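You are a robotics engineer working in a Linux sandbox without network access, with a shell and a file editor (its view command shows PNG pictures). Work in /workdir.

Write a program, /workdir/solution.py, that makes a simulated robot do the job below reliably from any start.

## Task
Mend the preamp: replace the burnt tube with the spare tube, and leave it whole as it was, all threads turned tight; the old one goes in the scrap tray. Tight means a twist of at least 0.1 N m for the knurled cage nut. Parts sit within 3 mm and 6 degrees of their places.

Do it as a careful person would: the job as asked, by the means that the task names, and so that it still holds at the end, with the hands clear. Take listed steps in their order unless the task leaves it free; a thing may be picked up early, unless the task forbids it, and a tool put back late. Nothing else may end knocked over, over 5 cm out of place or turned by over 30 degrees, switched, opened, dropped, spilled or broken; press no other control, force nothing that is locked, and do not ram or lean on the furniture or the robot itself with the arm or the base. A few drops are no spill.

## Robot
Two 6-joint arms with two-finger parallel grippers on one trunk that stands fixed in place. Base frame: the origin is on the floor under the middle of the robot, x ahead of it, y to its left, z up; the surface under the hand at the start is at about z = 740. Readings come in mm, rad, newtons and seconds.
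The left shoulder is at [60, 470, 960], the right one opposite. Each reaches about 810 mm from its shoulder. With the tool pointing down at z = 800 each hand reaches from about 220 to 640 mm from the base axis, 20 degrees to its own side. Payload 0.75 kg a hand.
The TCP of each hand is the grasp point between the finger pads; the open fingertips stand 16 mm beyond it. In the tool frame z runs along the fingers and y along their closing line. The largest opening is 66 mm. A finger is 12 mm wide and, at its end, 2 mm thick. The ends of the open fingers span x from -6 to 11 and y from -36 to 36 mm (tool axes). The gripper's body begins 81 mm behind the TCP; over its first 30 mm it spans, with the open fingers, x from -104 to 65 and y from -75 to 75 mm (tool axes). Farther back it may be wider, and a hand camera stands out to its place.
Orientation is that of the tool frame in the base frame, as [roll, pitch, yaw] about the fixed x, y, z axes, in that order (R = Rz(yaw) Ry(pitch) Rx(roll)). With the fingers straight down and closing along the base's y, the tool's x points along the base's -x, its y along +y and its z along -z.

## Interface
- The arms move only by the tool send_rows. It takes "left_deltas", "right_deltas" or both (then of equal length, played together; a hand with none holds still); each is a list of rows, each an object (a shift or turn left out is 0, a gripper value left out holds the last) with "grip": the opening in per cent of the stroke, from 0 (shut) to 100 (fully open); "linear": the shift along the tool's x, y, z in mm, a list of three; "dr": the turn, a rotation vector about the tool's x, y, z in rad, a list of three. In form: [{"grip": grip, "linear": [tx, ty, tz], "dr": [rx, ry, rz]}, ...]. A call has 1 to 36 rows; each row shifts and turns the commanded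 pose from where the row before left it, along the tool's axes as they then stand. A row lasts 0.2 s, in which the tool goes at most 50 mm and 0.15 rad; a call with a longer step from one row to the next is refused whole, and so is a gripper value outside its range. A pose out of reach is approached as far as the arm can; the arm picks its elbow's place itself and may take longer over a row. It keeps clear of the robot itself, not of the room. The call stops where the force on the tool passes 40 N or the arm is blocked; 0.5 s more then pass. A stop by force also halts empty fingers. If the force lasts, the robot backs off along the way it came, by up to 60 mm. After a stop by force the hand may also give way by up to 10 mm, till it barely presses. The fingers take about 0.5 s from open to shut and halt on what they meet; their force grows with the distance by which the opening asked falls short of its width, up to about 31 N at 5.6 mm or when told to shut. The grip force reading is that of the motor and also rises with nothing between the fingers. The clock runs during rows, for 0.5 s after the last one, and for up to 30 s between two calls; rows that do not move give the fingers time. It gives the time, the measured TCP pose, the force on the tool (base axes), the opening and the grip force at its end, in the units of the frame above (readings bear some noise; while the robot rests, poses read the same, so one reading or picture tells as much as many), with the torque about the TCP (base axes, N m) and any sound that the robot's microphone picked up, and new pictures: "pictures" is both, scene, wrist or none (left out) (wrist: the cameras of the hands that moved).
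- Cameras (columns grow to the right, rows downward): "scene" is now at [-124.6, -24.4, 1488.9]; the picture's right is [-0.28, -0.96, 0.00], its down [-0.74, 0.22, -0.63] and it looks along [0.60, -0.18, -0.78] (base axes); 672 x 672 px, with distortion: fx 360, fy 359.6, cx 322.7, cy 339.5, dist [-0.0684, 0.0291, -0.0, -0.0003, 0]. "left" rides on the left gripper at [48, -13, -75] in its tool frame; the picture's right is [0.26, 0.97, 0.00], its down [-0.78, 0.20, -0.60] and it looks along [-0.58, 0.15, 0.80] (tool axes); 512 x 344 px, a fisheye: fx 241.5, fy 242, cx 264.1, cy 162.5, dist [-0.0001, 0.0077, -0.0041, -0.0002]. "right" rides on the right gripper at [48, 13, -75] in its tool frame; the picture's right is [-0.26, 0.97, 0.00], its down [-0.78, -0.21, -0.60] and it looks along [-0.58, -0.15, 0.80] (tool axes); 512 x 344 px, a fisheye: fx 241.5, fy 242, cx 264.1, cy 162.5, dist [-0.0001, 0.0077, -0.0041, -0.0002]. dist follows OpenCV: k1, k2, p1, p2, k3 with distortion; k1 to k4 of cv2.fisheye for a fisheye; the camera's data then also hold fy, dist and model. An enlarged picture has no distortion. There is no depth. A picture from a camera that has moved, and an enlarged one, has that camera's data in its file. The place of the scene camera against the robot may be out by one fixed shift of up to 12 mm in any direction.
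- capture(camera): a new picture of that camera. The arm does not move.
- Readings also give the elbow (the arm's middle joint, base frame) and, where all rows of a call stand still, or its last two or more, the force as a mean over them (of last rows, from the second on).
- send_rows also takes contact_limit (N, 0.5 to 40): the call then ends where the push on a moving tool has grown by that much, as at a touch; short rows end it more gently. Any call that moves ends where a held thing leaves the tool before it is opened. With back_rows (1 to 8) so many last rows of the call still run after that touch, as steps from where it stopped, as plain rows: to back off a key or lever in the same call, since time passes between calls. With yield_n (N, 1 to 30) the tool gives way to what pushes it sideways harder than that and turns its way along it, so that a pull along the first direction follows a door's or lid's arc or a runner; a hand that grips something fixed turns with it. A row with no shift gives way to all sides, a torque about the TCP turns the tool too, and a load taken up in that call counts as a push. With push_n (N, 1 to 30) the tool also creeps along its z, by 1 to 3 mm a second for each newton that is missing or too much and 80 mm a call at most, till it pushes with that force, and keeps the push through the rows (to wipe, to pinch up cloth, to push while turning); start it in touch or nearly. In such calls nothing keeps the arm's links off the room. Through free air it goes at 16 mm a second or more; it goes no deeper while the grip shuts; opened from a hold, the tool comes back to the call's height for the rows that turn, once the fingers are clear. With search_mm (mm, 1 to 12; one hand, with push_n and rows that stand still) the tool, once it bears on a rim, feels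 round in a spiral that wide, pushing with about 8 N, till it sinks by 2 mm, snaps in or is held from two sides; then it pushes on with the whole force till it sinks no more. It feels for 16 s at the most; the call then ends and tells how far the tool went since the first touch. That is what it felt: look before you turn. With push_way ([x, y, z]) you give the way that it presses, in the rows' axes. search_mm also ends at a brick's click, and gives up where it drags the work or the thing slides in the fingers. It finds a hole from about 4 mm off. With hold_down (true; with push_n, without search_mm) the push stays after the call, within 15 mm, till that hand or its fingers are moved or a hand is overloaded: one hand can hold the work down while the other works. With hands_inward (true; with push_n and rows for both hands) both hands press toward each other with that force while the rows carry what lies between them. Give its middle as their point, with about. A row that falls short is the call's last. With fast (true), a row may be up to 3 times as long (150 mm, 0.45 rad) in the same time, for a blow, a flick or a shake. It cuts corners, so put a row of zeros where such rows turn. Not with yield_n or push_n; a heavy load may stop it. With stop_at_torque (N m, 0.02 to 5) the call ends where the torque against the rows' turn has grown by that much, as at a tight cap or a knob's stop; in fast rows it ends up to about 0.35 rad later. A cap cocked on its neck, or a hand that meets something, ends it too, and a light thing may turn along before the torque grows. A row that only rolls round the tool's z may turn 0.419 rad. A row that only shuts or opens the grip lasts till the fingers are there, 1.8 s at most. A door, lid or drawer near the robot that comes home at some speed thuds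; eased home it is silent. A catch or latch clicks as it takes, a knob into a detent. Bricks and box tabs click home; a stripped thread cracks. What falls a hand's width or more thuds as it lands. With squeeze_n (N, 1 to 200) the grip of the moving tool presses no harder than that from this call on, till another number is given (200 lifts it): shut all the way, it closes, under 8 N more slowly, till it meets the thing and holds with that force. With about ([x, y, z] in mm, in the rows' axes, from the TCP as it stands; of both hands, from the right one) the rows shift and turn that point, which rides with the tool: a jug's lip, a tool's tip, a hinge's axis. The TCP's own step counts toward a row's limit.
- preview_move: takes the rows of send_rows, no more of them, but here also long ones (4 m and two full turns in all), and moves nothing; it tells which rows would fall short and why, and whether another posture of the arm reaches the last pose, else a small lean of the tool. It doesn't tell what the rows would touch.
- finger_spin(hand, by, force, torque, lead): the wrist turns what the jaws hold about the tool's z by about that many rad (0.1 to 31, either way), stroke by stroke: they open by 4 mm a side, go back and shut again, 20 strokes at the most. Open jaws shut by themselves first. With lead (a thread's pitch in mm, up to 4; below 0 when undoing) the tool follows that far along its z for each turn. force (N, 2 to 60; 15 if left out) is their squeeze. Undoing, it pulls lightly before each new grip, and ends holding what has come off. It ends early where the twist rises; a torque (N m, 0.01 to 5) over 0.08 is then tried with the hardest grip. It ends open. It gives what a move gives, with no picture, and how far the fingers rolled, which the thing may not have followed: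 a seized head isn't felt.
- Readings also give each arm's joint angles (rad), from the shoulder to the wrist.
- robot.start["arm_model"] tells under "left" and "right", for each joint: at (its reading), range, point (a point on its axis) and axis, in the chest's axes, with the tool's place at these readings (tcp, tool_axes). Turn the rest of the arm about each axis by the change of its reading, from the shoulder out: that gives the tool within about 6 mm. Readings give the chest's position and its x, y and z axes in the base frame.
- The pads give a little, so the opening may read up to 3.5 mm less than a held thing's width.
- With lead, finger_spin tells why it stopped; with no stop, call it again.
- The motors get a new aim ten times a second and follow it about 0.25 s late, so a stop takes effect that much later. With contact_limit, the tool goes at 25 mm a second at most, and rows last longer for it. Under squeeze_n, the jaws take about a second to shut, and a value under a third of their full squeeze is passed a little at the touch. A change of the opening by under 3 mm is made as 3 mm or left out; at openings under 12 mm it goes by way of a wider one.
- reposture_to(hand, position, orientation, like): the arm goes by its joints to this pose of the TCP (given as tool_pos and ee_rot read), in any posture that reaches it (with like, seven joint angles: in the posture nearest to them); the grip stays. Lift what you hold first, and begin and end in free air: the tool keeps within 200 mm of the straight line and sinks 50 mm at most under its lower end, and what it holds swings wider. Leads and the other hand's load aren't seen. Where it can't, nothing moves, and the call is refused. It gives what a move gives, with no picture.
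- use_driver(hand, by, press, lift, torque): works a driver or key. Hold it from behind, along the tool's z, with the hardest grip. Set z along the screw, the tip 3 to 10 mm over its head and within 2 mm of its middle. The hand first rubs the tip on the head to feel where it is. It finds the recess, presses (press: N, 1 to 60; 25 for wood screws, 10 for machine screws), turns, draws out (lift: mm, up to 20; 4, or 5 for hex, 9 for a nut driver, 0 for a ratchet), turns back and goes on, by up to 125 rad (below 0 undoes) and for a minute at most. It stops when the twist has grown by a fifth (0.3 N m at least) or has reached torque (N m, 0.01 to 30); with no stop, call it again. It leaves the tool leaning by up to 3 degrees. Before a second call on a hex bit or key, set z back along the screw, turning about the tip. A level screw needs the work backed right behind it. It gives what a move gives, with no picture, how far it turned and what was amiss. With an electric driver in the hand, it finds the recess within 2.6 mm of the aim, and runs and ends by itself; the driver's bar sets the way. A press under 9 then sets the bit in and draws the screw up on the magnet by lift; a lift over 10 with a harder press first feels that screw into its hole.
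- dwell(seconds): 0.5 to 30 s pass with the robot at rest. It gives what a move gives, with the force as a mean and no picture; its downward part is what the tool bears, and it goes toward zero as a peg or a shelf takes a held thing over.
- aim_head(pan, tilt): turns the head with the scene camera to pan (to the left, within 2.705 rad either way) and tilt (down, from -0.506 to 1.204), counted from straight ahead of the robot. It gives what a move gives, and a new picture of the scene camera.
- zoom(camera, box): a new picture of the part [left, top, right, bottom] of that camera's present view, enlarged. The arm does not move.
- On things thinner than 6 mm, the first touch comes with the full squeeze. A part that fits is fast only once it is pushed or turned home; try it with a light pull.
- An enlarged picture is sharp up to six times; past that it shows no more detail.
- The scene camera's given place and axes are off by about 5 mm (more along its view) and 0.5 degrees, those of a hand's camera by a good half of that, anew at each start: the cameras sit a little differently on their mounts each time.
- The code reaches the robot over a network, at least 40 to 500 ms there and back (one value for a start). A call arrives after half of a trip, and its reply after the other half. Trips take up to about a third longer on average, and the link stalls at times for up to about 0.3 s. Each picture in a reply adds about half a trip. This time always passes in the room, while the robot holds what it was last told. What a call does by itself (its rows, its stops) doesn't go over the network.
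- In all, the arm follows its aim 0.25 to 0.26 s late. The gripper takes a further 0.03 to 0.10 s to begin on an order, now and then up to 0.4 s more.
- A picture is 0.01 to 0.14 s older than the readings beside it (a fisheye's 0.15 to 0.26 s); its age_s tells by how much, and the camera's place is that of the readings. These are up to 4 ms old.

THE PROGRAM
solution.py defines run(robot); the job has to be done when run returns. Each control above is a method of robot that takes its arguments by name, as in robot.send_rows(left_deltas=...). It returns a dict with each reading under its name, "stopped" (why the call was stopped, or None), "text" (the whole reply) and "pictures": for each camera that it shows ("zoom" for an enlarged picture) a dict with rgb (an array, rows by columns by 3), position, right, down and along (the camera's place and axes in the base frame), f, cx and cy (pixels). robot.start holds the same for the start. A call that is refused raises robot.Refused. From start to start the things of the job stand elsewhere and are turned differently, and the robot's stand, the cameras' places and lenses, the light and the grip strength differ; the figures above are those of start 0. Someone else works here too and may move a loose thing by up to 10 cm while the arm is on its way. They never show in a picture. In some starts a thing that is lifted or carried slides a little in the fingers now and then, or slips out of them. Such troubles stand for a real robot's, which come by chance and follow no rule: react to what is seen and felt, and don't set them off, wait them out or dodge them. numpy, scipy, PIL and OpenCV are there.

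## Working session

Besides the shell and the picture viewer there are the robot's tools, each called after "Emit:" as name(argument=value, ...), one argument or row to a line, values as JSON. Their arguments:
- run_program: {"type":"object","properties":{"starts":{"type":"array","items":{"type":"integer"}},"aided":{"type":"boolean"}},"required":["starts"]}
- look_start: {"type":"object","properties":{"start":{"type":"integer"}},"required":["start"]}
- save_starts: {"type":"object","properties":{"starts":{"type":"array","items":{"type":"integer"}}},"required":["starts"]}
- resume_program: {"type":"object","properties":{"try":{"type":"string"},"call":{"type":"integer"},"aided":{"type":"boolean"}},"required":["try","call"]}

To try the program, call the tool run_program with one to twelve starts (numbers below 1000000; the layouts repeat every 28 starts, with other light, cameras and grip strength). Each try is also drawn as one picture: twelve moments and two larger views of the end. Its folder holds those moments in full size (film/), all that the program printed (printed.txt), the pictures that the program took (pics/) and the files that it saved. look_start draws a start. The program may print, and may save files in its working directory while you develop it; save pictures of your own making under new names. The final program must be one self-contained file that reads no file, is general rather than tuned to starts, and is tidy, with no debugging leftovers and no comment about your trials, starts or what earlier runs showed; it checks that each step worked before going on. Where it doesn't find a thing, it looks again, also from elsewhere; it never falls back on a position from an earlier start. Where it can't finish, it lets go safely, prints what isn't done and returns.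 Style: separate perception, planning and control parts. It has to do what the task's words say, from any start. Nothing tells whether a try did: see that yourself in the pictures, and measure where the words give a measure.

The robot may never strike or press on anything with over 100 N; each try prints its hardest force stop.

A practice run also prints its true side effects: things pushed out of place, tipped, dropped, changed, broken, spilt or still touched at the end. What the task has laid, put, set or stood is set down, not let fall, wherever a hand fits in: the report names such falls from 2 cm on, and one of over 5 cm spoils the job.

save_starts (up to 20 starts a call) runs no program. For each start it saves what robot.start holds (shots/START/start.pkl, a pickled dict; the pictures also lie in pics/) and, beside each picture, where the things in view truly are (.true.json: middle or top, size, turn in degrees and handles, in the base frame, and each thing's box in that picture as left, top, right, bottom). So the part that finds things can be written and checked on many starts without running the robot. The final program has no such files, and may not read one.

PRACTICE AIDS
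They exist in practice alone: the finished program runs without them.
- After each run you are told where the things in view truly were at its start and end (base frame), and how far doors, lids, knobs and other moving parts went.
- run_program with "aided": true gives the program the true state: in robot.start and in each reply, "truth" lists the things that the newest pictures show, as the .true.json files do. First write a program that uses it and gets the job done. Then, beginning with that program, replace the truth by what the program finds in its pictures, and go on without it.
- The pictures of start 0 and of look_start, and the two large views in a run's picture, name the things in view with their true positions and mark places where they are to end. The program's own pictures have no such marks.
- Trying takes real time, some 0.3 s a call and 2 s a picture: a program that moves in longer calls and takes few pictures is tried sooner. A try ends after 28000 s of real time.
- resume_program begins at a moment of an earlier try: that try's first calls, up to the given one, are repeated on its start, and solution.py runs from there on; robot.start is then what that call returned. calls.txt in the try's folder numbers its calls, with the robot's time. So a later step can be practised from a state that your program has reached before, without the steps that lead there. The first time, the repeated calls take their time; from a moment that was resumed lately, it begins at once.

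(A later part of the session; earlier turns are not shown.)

```bash
cd /workdir && cat src/cc_plan.py
```

```text
# ======================================================================
# Planning: clearance, grasps, places and routes
# ======================================================================

PAD = np.array([2.5, 0, 8.0])


def balls(points, radius):
    return np.c_[points, np.full(len(points), radius)]


HAND_BALLS = np.vstack([
    balls(lattice((-20, 12), (-68, 68), (-84, -96), 14), 13),
    balls(lattice((28, 56), (-17, 17), (-80, -85), 14), 13),
    balls(lattice((-94, -74), (-17, 17), -102, 14), 14),
    balls(lattice((-110, -40), (-17, 17), (-118, -132), 18), 15),
    balls(lattice(0, 0, (-135, -200), 22), 48)])


def finger_balls(opening):
    """Points on both fingers, for the clearance test."""
    sections = [(15, -1.1, 8.4, 2.4), (7, -4, 10, 6), (-2, -7, 11.7, 10), (-12, -11, 13.6, 14.7), (-24, -15, 16, 20),
                (-38, -21, 29, 28), (-50, -28, 29, 29), (-68, -28, 22, 29)]
    points = [lattice((low, high), side * (opening / 2 + np.array([0, outer])), z, 12)
              for side in (-1, 1) for z, low, high, outer in sections]
    return balls(np.vstack(points), 1.5)


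def clearances(arm, postures, spheres, obstacles):
    """The least gap between the obstacles and the arm with these spheres on its tool, for each posture."""
    elbows, wrists, frames = arm.model.skeletons(postures)
    parts = np.linspace(0.1, 1, 7)[None, :, None]
    points = np.concatenate([spheres[:, :3] @ frames[:, :3, :3].transpose(0, 2, 1) + frames[:, None, :3, 3],
                             wrists[:, None] + parts * (elbows - wrists)[:, None]], 1)
    radii = np.r_[spheres[:, 3], np.full(parts.size, 42.0)]
    gaps = points[..., 2] - radii - TABLE + 4
    for thing in obstacles:
        local = carry(inv(thing.frame), points)
        near = thing.extent.distance(local) - radii < 60
        if near.any():
            closest = np.min([solid.distance(local[near]) for solid in thing.bulk], axis=0)
            gaps[near] = np.minimum(gaps[near], closest - np.broadcast_to(radii, near.shape)[near])
    return gaps.min(1)


def crowding(arm, low, high, opening, obstacles, graze=0.0):
    """How near the open hand comes to things between each pair of postures; infinite where it would touch.

    The fingers, which are taken to be a little larger than they are, may overlap things by graze mm.
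    """
    postures = np.vstack([low, (low + high) / 2])
    tips, body = (clearances(arm, postures, spheres, obstacles).reshape(2, -1).min(0)
                  for spheres in (finger_balls(opening), HAND_BALLS))
    return np.where(np.minimum(tips + graze, body) < 0, np.inf,
                    2 * ramp(tips, 5, 0) + 12 * ramp(tips, 0, -3) + 2 * ramp(body, 20, 0))


def strain(arm, postures):
    """How awkward each posture is; infinite where the arm cannot work in it."""
    limits = arm.kinematics.limits
    room = np.minimum(postures - limits[:, 0], limits[:, 1] - postures)
    cost = 1.5 * ramp(postures[:, 2], 1.15, ELBOW_EASY) ** 2 + ramp(room, 0.5, 0.1).sum(1)
    cost += 0.25 * postures[:, 3] ** 2 + 0.02 * postures[:, 5] ** 2 + 2 * ramp(postures[:, 4], 0.7, 0.3) ** 2
    cost += 2 * ramp(postures[:, 2], 2.1, 2.7)
    usable = ((postures[:, 2] > ELBOW_EASY) & (room.min(1) > 0.12)
              & (postures[:, 4] > 0.3) & (np.abs(postures[:, 3]) < 2.2))
    return np.where(usable, cost, np.inf)


class Options:
    """Poses that a thing could be taken from or put in, each with a cost.

    rise is the straight way over them; fitting asks for a grasp with which a part can be fitted to the preamp.
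    """

    def __init__(self, frames, costs=0.0, rise=45.0, fitting=False):
        self.frames = np.array(frames).reshape(-1, 4, 4)
        self.costs, self.rise, self.fitting = np.broadcast_to(costs, len(self.frames)), rise, fitting

    def __add__(self, other):
        return Options(np.vstack([self.frames, other.frames]), np.r_[self.costs, other.costs])

    def strains(self, arm, grasp):
        """The arm's postures at the poses and over them with this grasp, and how awkward each pair is."""
        low, high = (arm.model.postures(shifted(self.frames @ grasp, Z * height)) for height in (1.5, self.rise))
        return low, high, np.where(np.abs(low - high).max(1) > 1.5, np.inf,
                                   np.maximum(strain(arm, low), strain(arm, high)))

    def best(self, arm, grasp, opening, obstacles, limit=np.inf, graze=0.0):
        """The least cost at which the arm serves one of the poses with this grasp, and that pose."""
        if not len(self.frames):
            return np.inf, None
        low, high, costs = self.strains(arm, grasp)
        costs = costs + self.costs
        order, best = np.argsort(costs), (limit, None)
        for first in range(0, min(len(order), 400), 16):
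            batch = order[first:first + 16]
            batch = batch[costs[batch] < best[0]]
            if not len(batch):
                break
            totals = costs[batch] + crowding(arm, low[batch], high[batch], opening, obstacles, graze)
            if totals.min() < best[0]:
                best = totals.min(), self.frames[batch[totals.argmin()]]
        return (np.inf, None) if best[1] is None else best


def pad_grasp(height, yaw, pitch, short=0.0):
    """A tool pose in a thing's frame with the pads on its upright axis."""
    return upright(Z * height, yaw, pitch) @ pose(-PAD - Z * short)


def grasps_of(thing, fitting):
    """Tool poses in the thing's frame, each with a cost; those that are not for fitting serve to get at it anywhere."""
    if isinstance(thing, Tube):
        spots, steepest = [(53, 0), (46, 0), (46, 3)], 100
        if thing.askew and not fitting:
            spots, steepest = spots + list(itertools.product((20, 34, 46, 58), (3, 5))), 120
        return [(pad_grasp(height, 0, pitch * DEG, short), (abs(pitch) / 70) ** 2 + short / 2 + (height < 40))
                for pitch in range(-steepest, steepest + 1, 10) for height, short in spots]
    face = pose(thing.centre, rot(Y * np.pi / 2)) if thing.on_edge else np.eye(4)
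    if isinstance(thing, Nut) and thing.on_edge:
        return [(face @ pad_grasp(0, yaw * DEG, pitch * DEG, 1.5), abs(pitch) / 60)
                for yaw in (-90, 90) for pitch in range(-60, 61, 20)]
    if isinstance(thing, Nut):
        leaning = [(pad_grasp(7, 0, side * pitch * DEG, short), 2 + pitch / 60 + short)
                   for pitch in (15, 30, 45, 60, 72) for side in (-1, 1) for short in (2.5, 4)]
        return [(upright(Z * 16, 0) @ pose(-0.5 * X), 0.0), *([] if fitting else leaning)]
    top = CAGE_TOP + 9.5 if isinstance(thing, Cage) else 10.0 if thing.on_edge else 9.0
    anywhere = isinstance(thing, Bar) and not fitting
    alongs = (0, -23, 23, -45, 45, -68, 68, -85, 85, -93, 93) if anywhere else (0,)
    pitches = (-20, -10, 0, 10, 20, 30, 40, *((55, 70) if anywhere else ()))
    return [(pose(Y * along) @ face @ pad_grasp(top, yaw * DEG, pitch * DEG),
             ((pitch - 18) / 25) ** 2 + abs(along) / 12)
            for along in alongs for yaw in (-90, 90) for pitch in pitches]


def spun(frame, turns):
    return [frame @ flat(0 * Z, turn) for turn in turns]


def likenesses(thing, frame, rise=45.0, fitting=False):
    """The poses in which the thing is as good as it is at frame; it is best taken with the fingers level."""
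    if isinstance(thing, Bar) and thing.bearer is None and not fitting:
        return Options([frame @ thing.turned(Y * roll) for roll in (0, -0.17, 0.17)], (0, 6, 6), rise)
    if isinstance(thing, (Bar, Cage)):
        return Options([frame], 0.0, rise, fitting)
    frames = spun(frame, np.arctan2(frame[2, 1], frame[2, 0]) + angles(32))
    if isinstance(thing, Nut) and frame[2, 2] < 0.5 and not thing.wrong_way_up:
        frames += [each @ thing.turned(Y * np.pi) for each in frames]
    slopes = np.abs(np.array(frames)[:, 2, 1])
    usable = slopes < (0.75 if isinstance(thing, Tube) and thing.askew else 0.45)
    return Options(np.array(frames)[usable], 6 * slopes[usable], rise, fitting)


def tray_places(tray):
    """The tube in the tray, lying or with its tip still raised."""
    frames, costs = [], []
    for tilt in np.array([2, 12, 22, 32]) * DEG:
        lowest = max(9 * np.cos(tilt), 14.5 * np.cos(tilt) - 11.5 * np.sin(tilt))
        lying = pose((-38.5, 0, TRAY_FLOOR + lowest), rot(Y * (np.pi / 2 - tilt)))
        for turn in np.array([0, -15, 15, -30, 30]) * DEG:
            for yaw in (turn, turn + np.pi):
                frames += spun(tray.frame @ flat(0 * Z, yaw) @ lying, (0, np.pi))
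                costs += [8 * tilt ** 2 + 2 * turn ** 2] * 2
    return Options(frames, costs)


def parking_places(thing, free, others, near):
    """Spots on the bare table, the better the more room they leave round the other things."""
    spots = lattice((230, 620), (-400, 760), TABLE, 30)
    spots = spots[free.distance(spots) > 30]
    outline = carry(thing.rest, thing.surface)
    height = outline[:, 2].max()
    outline = outline[ConvexHull(outline[:, :2]).vertices] * [1, 1, 0]
    outline = np.vstack([outline + part * (np.roll(outline, 1, 0) - outline) for part in (0, 0.25, 0.5, 0.75)])
    frames, costs = [], []
    for yaw in angles(12):
        points = spots[:, None] + carry(flat(8 * Z, yaw), outline)
        room = free.distance(points).min(1)
        cost = 6 * ramp(room, 55, 15) ** 2 + np.linalg.norm(spots[:, :2] - near[:2], axis=1) / 400
        for other in others:
            gap = other.extent.distance(carry(inv(other.frame), points)).min(1)
            cost += 4 * ramp(gap, other.berth + 1.4 * height, 20) ** 2
            room = np.minimum(room, gap - 10)
        for spot, spot_cost in zip(spots[room > 15], cost[room > 15]):
            variants = spun(flat(spot, yaw) @ thing.rest, (0, np.pi) if isinstance(thing, Tube) else (0,))
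            frames += variants
            costs += [spot_cost] * len(variants)
    return Options(frames, costs)


def within_easy_reach(hands, places):
    """The places, dearer where a thing that is left there could hardly be taken from above."""
    shoulders = np.array([hand.kinematics.shoulder[:2] for hand in hands])
    spans = np.linalg.norm(places.frames[:, None, :2, 3] - shoulders, axis=2).min(1)
    return Options(places.frames, places.costs + 30 * ramp(spans, 450, 620) ** 2)


def tilted(thing, places, tilts):
    """A spread of the places with the thing let go at each of the tilts, from which it drops onto its nearest face."""
    chosen = np.argsort(places.costs)[:2400]
    chosen, options = chosen[::len(chosen) // 1200 + 1], Options([])
    for tilt in tilts:
        frames = places.frames[chosen] @ thing.turned(Y * tilt)
        frames[:, 2, 3] = TABLE - (frames[:, 2, :3] @ thing.surface.T).min(1)
        options += Options(frames, places.costs[chosen] + 3 + 6 * np.sin(tilt) ** 2 * (abs(tilt) < 1))
    return options


def mount_poses(hand, free, obstacles):
    """Tool poses at which the hand's camera sees its fingertips against bare table, the best first."""
    poses = np.array([upright(point, yaw, 25 * DEG) for point in lattice((260, 520), (-360, 560), TABLE + 130, 40)
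                      for yaw in angles(8)])
    postures = hand.model.postures(poses)
    eyes = np.array([carry(frame, hand.mount[:3, 3]) for frame in poses])
    sights = poses[:, :3, 3] + 10 * poses[:, :3, 2] - eyes
    room = free.distance(eyes + sights * (TABLE - eyes[:, 2:]) / sights[:, 2:])
    costs = strain(hand, postures) + 6 * ramp(room, 130, 30) + np.abs(postures - hand.joints).sum(1) / 6
    order = np.argsort(costs)[:60]
    gaps = clearances(hand, postures[order], np.vstack([HAND_BALLS, finger_balls(66)]), obstacles)
    return poses[order[(gaps > 55) & np.isfinite(costs[order])]]


def lookout(hands, point, obstacles):
    """The hand and the tool pose from which its camera best sees round a point, or None."""
    best = (np.inf, None)
    turns = np.array([upright(0 * Z, yaw, pitch * DEG) for yaw in angles(8) for pitch in (-25, 0, 25)])
    for hand in hands:
        poses = shifted(turns, point) @ pose(-hand.mount[:3, 3] - 320 * unit((-0.25, 0, 1)))
        postures = hand.model.postures(poses)
        slant = 1 + poses[:, 2, :3] @ unit((-0.25, 0, 1))
        costs = strain(hand, postures) + 12 * slant + np.abs(postures - hand.joints).sum(1) / 12
        costs[clearances(hand, postures, np.vstack([HAND_BALLS, finger_balls(66)]), obstacles) < 35] = np.inf
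        if costs.min() < best[0]:
            best = costs.min(), (hand, poses[costs.argmin()])
    return best[1]


class Carry:
    """One pick and place: the thing is taken as if turned by turn, with the tool at grasp in that frame."""

    def __init__(self, cost, hand, turn, grasp, goal):
        self.cost, self.hand, self.turn, self.grasp, self.goal = cost, hand, turn, grasp, goal


def plan_carry(hands, thing, goals, obstacles):
    """The cheapest way to take the thing and put it at one of the goals, or None."""
    best, starts = None, likenesses(thing, thing.frame, thing.rise if thing.bearer else 45.0)
    graze = 3.0 if thing.askew or thing.bearer is None else 0.0
    for hand in hands:
        for grasp, cost in grasps_of(thing, goals.fitting):
            limit = (best.cost if best else np.inf) - cost
            taking, start = starts.best(hand, grasp, thing.opening, obstacles, limit, graze)
            if start is not None:
                putting, goal = goals.best(hand, grasp, thing.opening, obstacles, limit - taking)
                if goal is not None:
                    best = Carry(cost + taking + putting, hand, inv(thing.frame) @ start, grasp, goal)
    return best


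def relay_places(hands, thing, places, goals, obstacles):
    """The places, each dearer by what it costs to carry the thing on from there to one of the goals."""
    onward = np.full(len(places.frames), np.inf)
    for hand, (grasp, cost) in itertools.product(hands, grasps_of(thing, goals.fitting)):
        cost += goals.best(hand, grasp, thing.opening, obstacles)[0]
        if np.isfinite(cost):
            low, high, costs = places.strains(hand, grasp)
            costs += cost + 6 * ramp(-(places.frames @ grasp)[:, 2, 2], 0.75, 0.55)
            chosen = np.argsort(places.costs + 2 * costs)[:60]
            chosen = chosen[costs[chosen] < onward[chosen]]
            if len(chosen):
                costs[chosen] += crowding(hand, low[chosen], high[chosen], thing.opening, obstacles)
                onward[chosen] = np.minimum(onward[chosen], costs[chosen])
    if isinstance(thing, Tube):
        onward = np.repeat(onward.reshape(-1, 2).min(1), 2)
    usable = np.isfinite(onward)
    return Options(places.frames[usable], (places.costs + 2 * onward)[usable])


def turning_places(hands, nut, places, obstacles):
    """Places for a nut on its side, from which it can be taken by its other face and laid flat."""
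    level = places.frames[:, 2, 2] > 0.99
    places = Options(places.frames[level], places.costs[level])
    sides = tilted(nut, places, (-np.pi / 2, np.pi / 2))
    sides = relay_places(hands, nut, sides, places + tilted(nut, places, nut.topples), obstacles)
    return tilted(nut, sides, (np.pi - 0.2, np.pi, np.pi + 0.2))


def plan_route(arm, goal, obstacles, pace):
    """Postures that take the tool straight up, across in joint space, and straight down to goal."""
    spheres = np.vstack([HAND_BALLS, finger_balls(arm.opening)])
    if arm.held:
        spheres = np.vstack([spheres, balls(carry(arm.held.place, arm.held.surface), 0)])
    end = arm.solve(goal)
    if end is None:
        raise Setback(f"the {arm.side} hand cannot reach {goal[:3, 3].round()}")
    legs = []
    for posture in (arm.joints, end):
        frame, ladder = arm.model.tool(posture), {0: [posture]}
        for height in (45, 100, 170, 250):
            try:
                ladder[height] = [posture, *arm.line([shifted(frame, Z * height)], min(pace, 22), posture)]
            except Setback:
                break
        legs.append(ladder)
    best = (-np.inf, None)
    for up, down in sorted(itertools.product(*legs), key=sum):
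        across = arm.arc(legs[0][up][-1], legs[1][down][-1], pace)
        gap = clearances(arm, np.array([legs[0][up][-1], *across]), spheres, obstacles).min()
        if gap > best[0] + 2:
            best = gap, legs[0][up][1:] + across + legs[1][down][-2::-1]
        if gap > 22:
            break
    if best[0] < 2:
        raise Setback(f"the {arm.side} hand has no free way to {goal[:3, 3].round()}")
    return best[1]
```

```bash
cd /workdir && cat src/d_hand.py; ls runs | tail -30
```

```text
# ======================================================================
# Control: one arm with its gripper and camera
# ======================================================================

STROKE = 66.0
STIFFNESS = np.array([110.0, 120.0, 220.0, 42.0, 60.0, 14.0])
SELF_STEERING = {"push_n", "yield_n"}
STRETCH = np.array([0, -0.5, 1, 0, -0.5, 0])
ROLL = np.eye(6)[5]


class Link:
    """The line to the robot; it hands each reply's readings to both hands."""

    def __init__(self, robot):
        self.robot, self.reply, self.hands, self.moving, self.sounds = robot, robot.start, [], False, ""

    def call(self, control, **arguments):
        """Pictures are older than the readings beside them, so the arms come to rest before one is taken."""
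        if self.moving and control in ("capture", "zoom"):
            self.call("dwell", seconds=0.5)
        self.moving = control in ("send_rows", "aim_head")
        try:
            reply = getattr(self.robot, control)(**arguments)
        except self.robot.Refused as refusal:
            raise Setback(f"the robot refused {control}: {refusal}") from refusal
        if "left_tool_pos" in reply:
            self.reply = reply
            self.sounds += "".join(line for line in reply["text"].splitlines() if line.startswith("heard"))
            for hand in self.hands:
                hand.read(reply)
        return reply


class Arm:
    """Moves one soft arm. Each motor's aim is led ahead of its joint by what friction and load take."""

    def __init__(self, link, side):
        self.link, self.side, self.sign = link, side, 1 if side == "left" else -1
        start = link.reply
        chest = pose(start["chest position"], from_axes(start["chest axes"]))
        self.kinematics = Kinematics(link.robot.start["arm_model"][side], chest)
        self.model = ArmModel(self.kinematics)
        self.joints, self.held = None, None
        self.read(start)
        self.aim = self.felt_aim()
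        link.hands.append(self)

    def read(self, reply):
        turn = Rotation.from_euler("xyz", reply[self.side + "_ee_rot"]).as_matrix()
        told = pose(reply[self.side + "_tool_pos"], turn)
        joints = np.array(reply[self.side + "_joint angles"], float)[JOINTS]
        scale = np.array([6, 6, 6, 900, 900, 900.0])
        slope = self.kinematics.jacobian(joints) * scale[:, None]
        miss = twist_between(self.kinematics.forward(joints), told) * scale
        joints += np.linalg.solve(slope.T @ slope + 1500.0 ** 2 * np.eye(6), slope.T @ miss)
        if self.joints is not None:
            self.model.moved(norm((joints - self.joints) * [500, 500, 330, 200, 200, 100]))
        self.joints = joints
        self.opening = float(reply[self.side + "_grip_width"])
        self.squeeze = float(reply[self.side + "_grip_force"])
        self.force = np.array(reply[self.side + "_wrist_force"], float)
        self.torque = np.array(reply[self.side + "_ft_torque"], float)

    @property
    def frame(self):
        return self.model.tool(self.joints)

    @property
    def position(self):
        return self.frame[:3, 3]

    def miss(self, goal):
        return twist_between(self.frame, goal)

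    def band(self, joints):
        """The leads at which each joint just moves backwards and forwards, with what the hand holds."""
        return self.friction(joints) + (self.lead_for(joints, self.held.weight * Z) if self.held else 0)

    def friction(self, joints):
        points = self.kinematics.chain(joints)[1]
        reach = norm((points[4] - points[1])[:2])
        return np.array([[-3.5, -14 - 0.062 * reach, -12.5, -2.5, -5.5, -4], [2.5, -2.5, 2.5, 3.5, 3.5, 4]]) / 1000

    def felt_aim(self):
        """The motors' aim as their torques tell it."""
        _, points, axes = self.kinematics.chain(self.joints)
        torques = np.r_[(np.cross(points[4] - points[:3], self.force) * axes[:3]).sum(1) / 1000,
                        axes[3:] @ self.torque]
        return self.joints + self.friction(self.joints).mean(0) - (torques - [0, 0.7, 0.2, 0, 0, 0]) / STIFFNESS

    def within_reach(self, goal, elbow=ELBOW_LEAST):
        """The goal, leaned about the grasp point as far as is needed to keep the elbow bent."""
        shoulder, span = self.model.span(elbow)
        for _ in range(6):
            arm = carry(goal, -HAND_LENGTH * Z) - shoulder
            axis = np.cross(goal[:3, 2], unit(arm))
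            if norm(arm) < span + 0.01 or norm(axis) < 0.2:
                break
            goal = twist_pose(np.r_[0, 0, 0, axis * (norm(arm) - span) / HAND_LENGTH / (axis @ axis)],
                              goal[:3, 3]) @ goal
        return goal

    def solve(self, goal):
        """Motor angles that truly put the tool at goal, or None."""
        joints = self.model.joints_for(self.within_reach(goal))
        if joints is None:
            return None
        joints[5] = wrap(joints[5])
        limits = self.kinematics.limits
        return joints if ((joints > limits[:, 0] + 0.04) & (joints < limits[:, 1] - 0.04)).all() else None

    def rows(self, aims):
        """Rows through the aims, split where a step is too long for one."""
        rows, before = [], self.aim
        for aim in aims:
            step = twist_between(self.kinematics.forward(before), self.kinematics.forward(aim))
            only_rolls = np.abs(aim - before)[:5].max() < 1e-9
            count = int(max(norm(step[:3]) / 46, norm(step[3:]) / (0.41 if only_rolls else 0.143))) + 1
            frames = [self.kinematics.forward(before + (aim - before) * part / count) for part in range(count + 1)]
            for first, second in zip(frames, frames[1:]):
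                step = inv(first) @ second
                row = {"linear": step[:3, 3].tolist(), "dr": rotvec(step[:3, :3]).tolist()}
                rows.append({"dr": [0.0, 0.0, row["dr"][2]]} if only_rolls else row)
            before = aim
        return rows

    def send(self, rows, aim=None, **options):
        """Plays rows that end at aim; tells whether all of them ran."""
        whole = True
        for first in range(0, len(rows), 36):
            reply = self.link.call("send_rows", **{self.side + "_deltas": rows[first:first + 36]}, **options)
            if reply["stopped"] or "out of reach" in reply["text"]:
                whole = False
                break
        if not whole or SELF_STEERING & set(options):
            self.aim = self.felt_aim()
        elif aim is not None:
            self.aim = aim
        if self.held and not self.feels(self.held):
            self.held.drop()
            name, self.held = self.held.name, None
            raise Setback(f"the {name} has slipped out of the fingers")
        return whole

    def feels(self, thing):
        return self.opening > thing.width - 5

    def drive(self, aims, rest=0, **options):
        return self.send(self.rows(aims) + [{}] * rest, aims[-1], **options)

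    def lead_for(self, joints, force):
        """The further lead that makes the tool push with force."""
        return self.kinematics.jacobian(joints)[:3].T @ force / 1000 / STIFFNESS

    def follow(self, postures, push=None, rest=0, **options):
        """Takes the joints through the postures; with push (N) the tool is expected to touch something."""
        start, band = self.joints, self.band(self.joints)
        lead, before, aims = np.clip(self.aim - start, *band), start, []
        for joints in postures:
            way, band = joints - before, self.band(joints)
            lead = lead + np.clip(np.where(way > 0, band[1], band[0]) - lead, -30 * abs(way), 30 * abs(way))
            aims.append(joints + lead + (0 if push is None else self.lead_for(joints, push)))
            before = joints
        whole = self.drive(aims, rest, **options)
        if whole and push is None:
            self.forgive_stretch()
            arrived = (np.abs(self.joints - start) > 0.004) & (np.abs(lead - band).min(0) < 0.001)
            self.aim = self.aim + np.where(arrived, 0.5, 0) * (self.joints + lead - self.aim)
            self.aim = np.clip(self.aim, self.joints + band[0] - 0.012, self.joints + band[1] + 0.012)
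        return whole

    def forgive_stretch(self):
        """The robot solves a nearly stretched arm loosely; the elbow shows by how much."""
        lead, band = (self.aim - self.joints)[2], self.band(self.joints)[:, 2]
        self.aim = self.aim - STRETCH * (lead - np.clip(lead, *band))

    def line(self, goals, pace, start=None):
        """Postures along straight lines through the goals, at most pace mm apart."""
        postures = [self.joints if start is None else start]
        frame = self.model.tool(postures[0])
        for goal in goals:
            twist = twist_between(frame, goal)
            count = int(max(norm(twist[:3]) / pace, norm(twist[3:]) / min(0.12, pace / 150))) + 1
            for part in (np.arange(count) + 1) / count:
                joints = self.solve(twist_pose(twist * part, frame[:3, 3]) @ frame)
                if joints is None or np.abs(joints - postures[-1]).max() > 1.0:
                    raise Setback(f"the {self.side} hand cannot reach {goal[:3, 3].round()}")
                postures.append(joints)
            frame = goal
        return postures[1:]

    def glide(self, *goals, pace=20.0, **options):
        return self.follow(self.line(goals, pace), **options)

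    def lift(self, height, pace):
        """Raises the tool, and again where the joints have stuck."""
        above = shifted(self.frame, Z * height)
        for _ in range(3):
            self.glide(above, pace=pace)
            if self.miss(above)[2] < 0.4 * height:
                return
            self.relax()
        raise Setback(f"the {self.side} hand does not rise")

    def arc(self, start, end, pace):
        """Postures along a straight line in joint space."""
        frames = self.kinematics.skeletons(np.linspace(start, end, 13))[2]
        steps = np.array([twist_between(before, after) for before, after in zip(frames, frames[1:])])
        length = np.linalg.norm(steps[:, :3], axis=1).max() / pace
        turn = np.linalg.norm(steps[:, 3:], axis=1).max() / min(0.125, pace / 240)
        return list(np.linspace(start, end, int(12 * max(length, turn)) + 2)[1:])

    def press(self, force, rest=1, steps=2):
        """Pushes with about this force (N) beyond the friction; tells how far the tool gave way along it."""
        start, band = self.position, self.band(self.joints)
        lead = self.lead_for(self.joints, force)
        slack = band.mean(0) + np.clip(8 * lead, *(band - band.mean(0)))
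        self.drive([self.joints + slack + lead * (i + 1) / steps for i in range(steps)], rest)
        return float((self.position - start) @ unit(force))

    def feel_in(self):
        """Lets the held thing, which bears on a rim, feel round for the hole under a light push."""
        self.send([{}] * 3, push_n=3, search_mm=5, push_way=(-self.frame[2, :3]).tolist())

    def relax(self, *then, **options):
        """Aims at the middle of each joint's friction, where the arm neither pushes nor creeps, then plays rows."""
        aim = self.joints + self.band(self.joints).mean(0)
        return self.send(self.rows([aim]) + list(then), aim, **options)

    def correction(self, goal, point, tolerances):
        """What is amiss, and the step of the fewest and finest joints that mends it (None when all is well)."""
        across, height, tilt = tolerances
        weights = across / np.array([across, across, height, tilt, tilt, tilt])
        here, goal = carry(self.frame, point), self.within_reach(goal)
        miss = np.r_[carry(goal, point) - here, self.miss(goal)[3:]] * weights
        slope = self.kinematics.jacobian(self.joints)
        slope[:3] += np.cross(slope[3:].T, here - self.position).T
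        slope *= weights[:, None]
        choices = [[3, 4, 5], [0, 3, 4, 5], [0, 1, 3, 4, 5], [0, 2, 3, 4, 5], [0, 1, 2, 3, 4, 5]]
        stretched = self.joints[2] < ELBOW_LEAST - 0.08 and norm(miss[3:]) < 3 * across
        if max(norm(miss[:2]), abs(miss[2]), 0 if stretched else norm(miss[3:])) < across:
            return miss / weights, None
        for used in choices[:3] if stretched else choices:
            step = np.zeros(6)
            step[used] = np.linalg.solve(slope[:, used].T @ slope[:, used] + 9 * np.eye(len(used)),
                                         slope[:, used].T @ miss)
            if norm(miss - slope @ step) < 0.7 * across:
                break
        return miss / weights, step

    def settle(self, goal, point=0 * Z, across=0.5, height=1.2, tilt=0.012, tries=7):
        """Brings a point of the tool to where goal has it; the last millimetres are the wrist's."""
        for attempt in range(tries + 1):
            lenience = 1 if attempt < tries - 1 else 3
            miss, step = self.correction(goal, point, (across, height * lenience, tilt * lenience))
            if step is None or attempt == tries:
                return miss
            start, band = self.joints, self.band(self.joints)
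            moving = np.abs(step) > 0.0008
            lead = np.where(moving, np.where(step > 0, band[1], band[0]), band.mean(0))
            if self.drive([start + step * moving + lead], rest=1):
                self.forgive_stretch()
                self.aim = self.aim + np.where(moving, 0.6, 0) * np.clip(self.joints + lead - self.aim, -0.012, 0.012)

    @property
    def wrist(self):
        """The last joint's angle, counted anticlockwise as seen from behind the hand."""
        return self.sign * self.joints[5]

    def roll(self, angle, pace=0.41, push=0 * Z, **options):
        """Turns the last joint alone, all others relaxed but for the push."""
        relaxed = self.joints + self.band(self.joints).mean(0) + self.lead_for(self.joints, push)
        count = int(abs(angle) / pace) + 1
        return self.drive([relaxed + ROLL * self.sign * angle * i / count for i in range(count + 1)], **options)

    def wind(self, angle):
        """Turns the last joint on by a small angle; tells the twist (N m) that it then meets."""
        self.drive([self.aim + ROLL * self.sign * angle], rest=2)
        return float(np.sign(angle) * self.torque @ self.kinematics.forward(self.joints)[:3, 2])


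def grip_row(opening):
    return {"grip": float(np.clip(100 * opening / STROKE, 0, 100))}


class Hand(Arm):
    """An arm with its fingers and its camera."""

    def __init__(self, link, side):
        super().__init__(link, side)
        picture = link.call("capture", camera=side)["pictures"][side]
        self.lens = View(picture)
        self.mount = inv(self.kinematics.forward(self.joints)) @ self.lens.frame

    def grip(self, opening, rest=0, **options):
        return self.send([grip_row(opening)] + [{}] * rest, **options)

    def fingers(self, margin=1.5):
        return finger_solids(self.opening, margin=margin), self.frame

    def view(self, box=None, finest=np.inf):
        if box is None:
            view = View(self.link.call("capture", camera=self.side)["pictures"][self.side])
        else:
            view = View(self.link.call("zoom", camera=self.side, box=list(box))["pictures"]["zoom"], finest)
        view.frame = self.frame @ self.mount
        return view

    def close_view(self, points, grain=4.0):
        """An enlarged picture of these points (grain pixels a mm at most), or the plain one where they fill it."""
        self.lens.frame = self.frame @ self.mount
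        return self.view(self.lens.box_round(points, 24, 110), grain * norm(points.mean(0) - self.lens.eye))

    def find_mount(self, openings=(66, 24)):
        """Measures where the camera sits against the fingertips."""
        views = []
        for opening in openings:
            self.grip(opening, rest=1)
            views.append((self.view((150, 50, 380, 204)), self.opening))
        spread, supports = np.array([2.5, 2.5, 2.5, 0.005, 0.005, 0.005]), []
        doubt, pivot = np.diag(spread ** 2), self.mount[:3, 3].copy()
        for view, opening in views:
            view.frame = self.mount
            bodies = [(finger_solids(opening, BLACK), np.eye(4))]
            start = None if supports else search_picture(view, bodies, [], 12 * Z, 36)
            fit = fit_edges(view, bodies, [], pivot, doubt, (24, 14, 8, 5, 3), start=start)
            supports.append(fit.support)
            if fit.holds(0.6):
                self.mount, doubt = inv(fit.motion) @ self.mount, fit.covariance
        return min(supports) >= 0.6

    def register(self, view, landmarks, others, pivot, slacks, least=40, widest=54, support=0.45):
        """Corrects the arm's model by where the landmarks show in its camera's view.

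        slacks are how far they may have moved on the table (mm), tried in turn till they fit well. The
        result is their share of the correction, or None where the picture does not show them.
        """
        slope, arm_doubt = self.model.doubt(self.joints, pivot)
        others, best = [*others, self.fingers(2.5)], None
        for slack in slacks:
            own = np.diag(np.square([slack, slack, 0, 0, 0, min(slack / 50, 0.15)]))
            doubt = arm_doubt + own
            blur = view.focal[0] * np.sqrt(np.trace(doubt[:3, :3])) / norm(pivot - view.eye)
            rolls = (-0.07, -0.035, 0, 0.035, 0.07) if doubt[5, 5] > 0.02 ** 2 else (0,)
            start = (search_picture(view, landmarks, others, pivot, min(widest, 3 * blur), rolls)
                     if min(widest, blur) > 5 else None)
            fit = fit_edges(view, landmarks, others, pivot, doubt, (12, 8, 5, 3), start=start)
            if best is None or fit.merit > 1.12 * best[0].merit:
                best = fit, own, doubt
            if fit.holds(0.6, least):
                break
        fit, own, doubt = best
        if not fit.holds(support, least):
            return None
        self.model.learn(slope, doubt, -fit.twist, fit.covariance)
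        view.frame = self.frame @ self.mount
        return twist_pose(own @ np.linalg.solve(doubt, fit.twist), pivot)

    def outline(self):
        """Rough solids of the whole arm, for what it hides from the scene camera."""
        (elbow,), (wrist,), _ = self.model.skeletons(self.joints[None])
        bodies = [([Box((-35, 35), (-65, 65), (-80, 20), UNKNOWN), Box((-40, 70), (-85, 85), (-110, -65), UNKNOWN),
                    Box((-125, 45), (-45, 45), (-235, -88), UNKNOWN)], self.frame)]
        for start, end in ((self.kinematics.shoulder, elbow), (elbow, wrist)):
            turn = Rotation.align_vectors([unit(end - start)], [Z])[0].as_matrix()
            bodies.append(([Cylinder(0, 0, 55, (-40, norm(end - start) + 30), UNKNOWN)], pose(start, turn)))
        return bodies
055_start356
055_start360
056_start336
056_start343
056_start348
056_start349
056_start350
056_start356
057_start26
057_start27
057_start400
057_start401
057_start402
057_start403
057_start404
057_start405
057_start406
057_start407
057_start408
057_start409
058_start27
058_start406
058_start407
058_start420
058_start421
058_start422
058_start423
058_start424
058_start425
058_start426
```

```bash
cd /workdir && cat runs/058_start426/printed.txt | cut -c1-220 | tail -30; grep -n -i "screw_on\|thread\|turn_over" runs/058_start426/log.txt | cut -c1-200 | tail -40
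```

```text
screw the left nut tight: the thread of the left nut does not take
screw the left nut tight: the thread of the left nut does not take
screw the left nut tight: the thread of the left nut does not take
screw the left nut tight: the thread of the left nut does not take
screw the left nut tight: the thread of the left nut does not take
screw the left nut tight: the thread of the left nut does not take
LEFT 0
556:Setback while trying to screw the left nut tight: the thread of the left nut does not take.
612:Setback while trying to screw the left nut tight: the thread of the left nut does not take.
685:Setback while trying to screw the left nut tight: the thread of the left nut does not take.
757:Setback while trying to screw the left nut tight: the thread of the left nut does not take.
828:Setback while trying to screw the left nut tight: the thread of the left nut does not take.
897:Setback while trying to screw the left nut tight: the thread of the left nut does not take.
```

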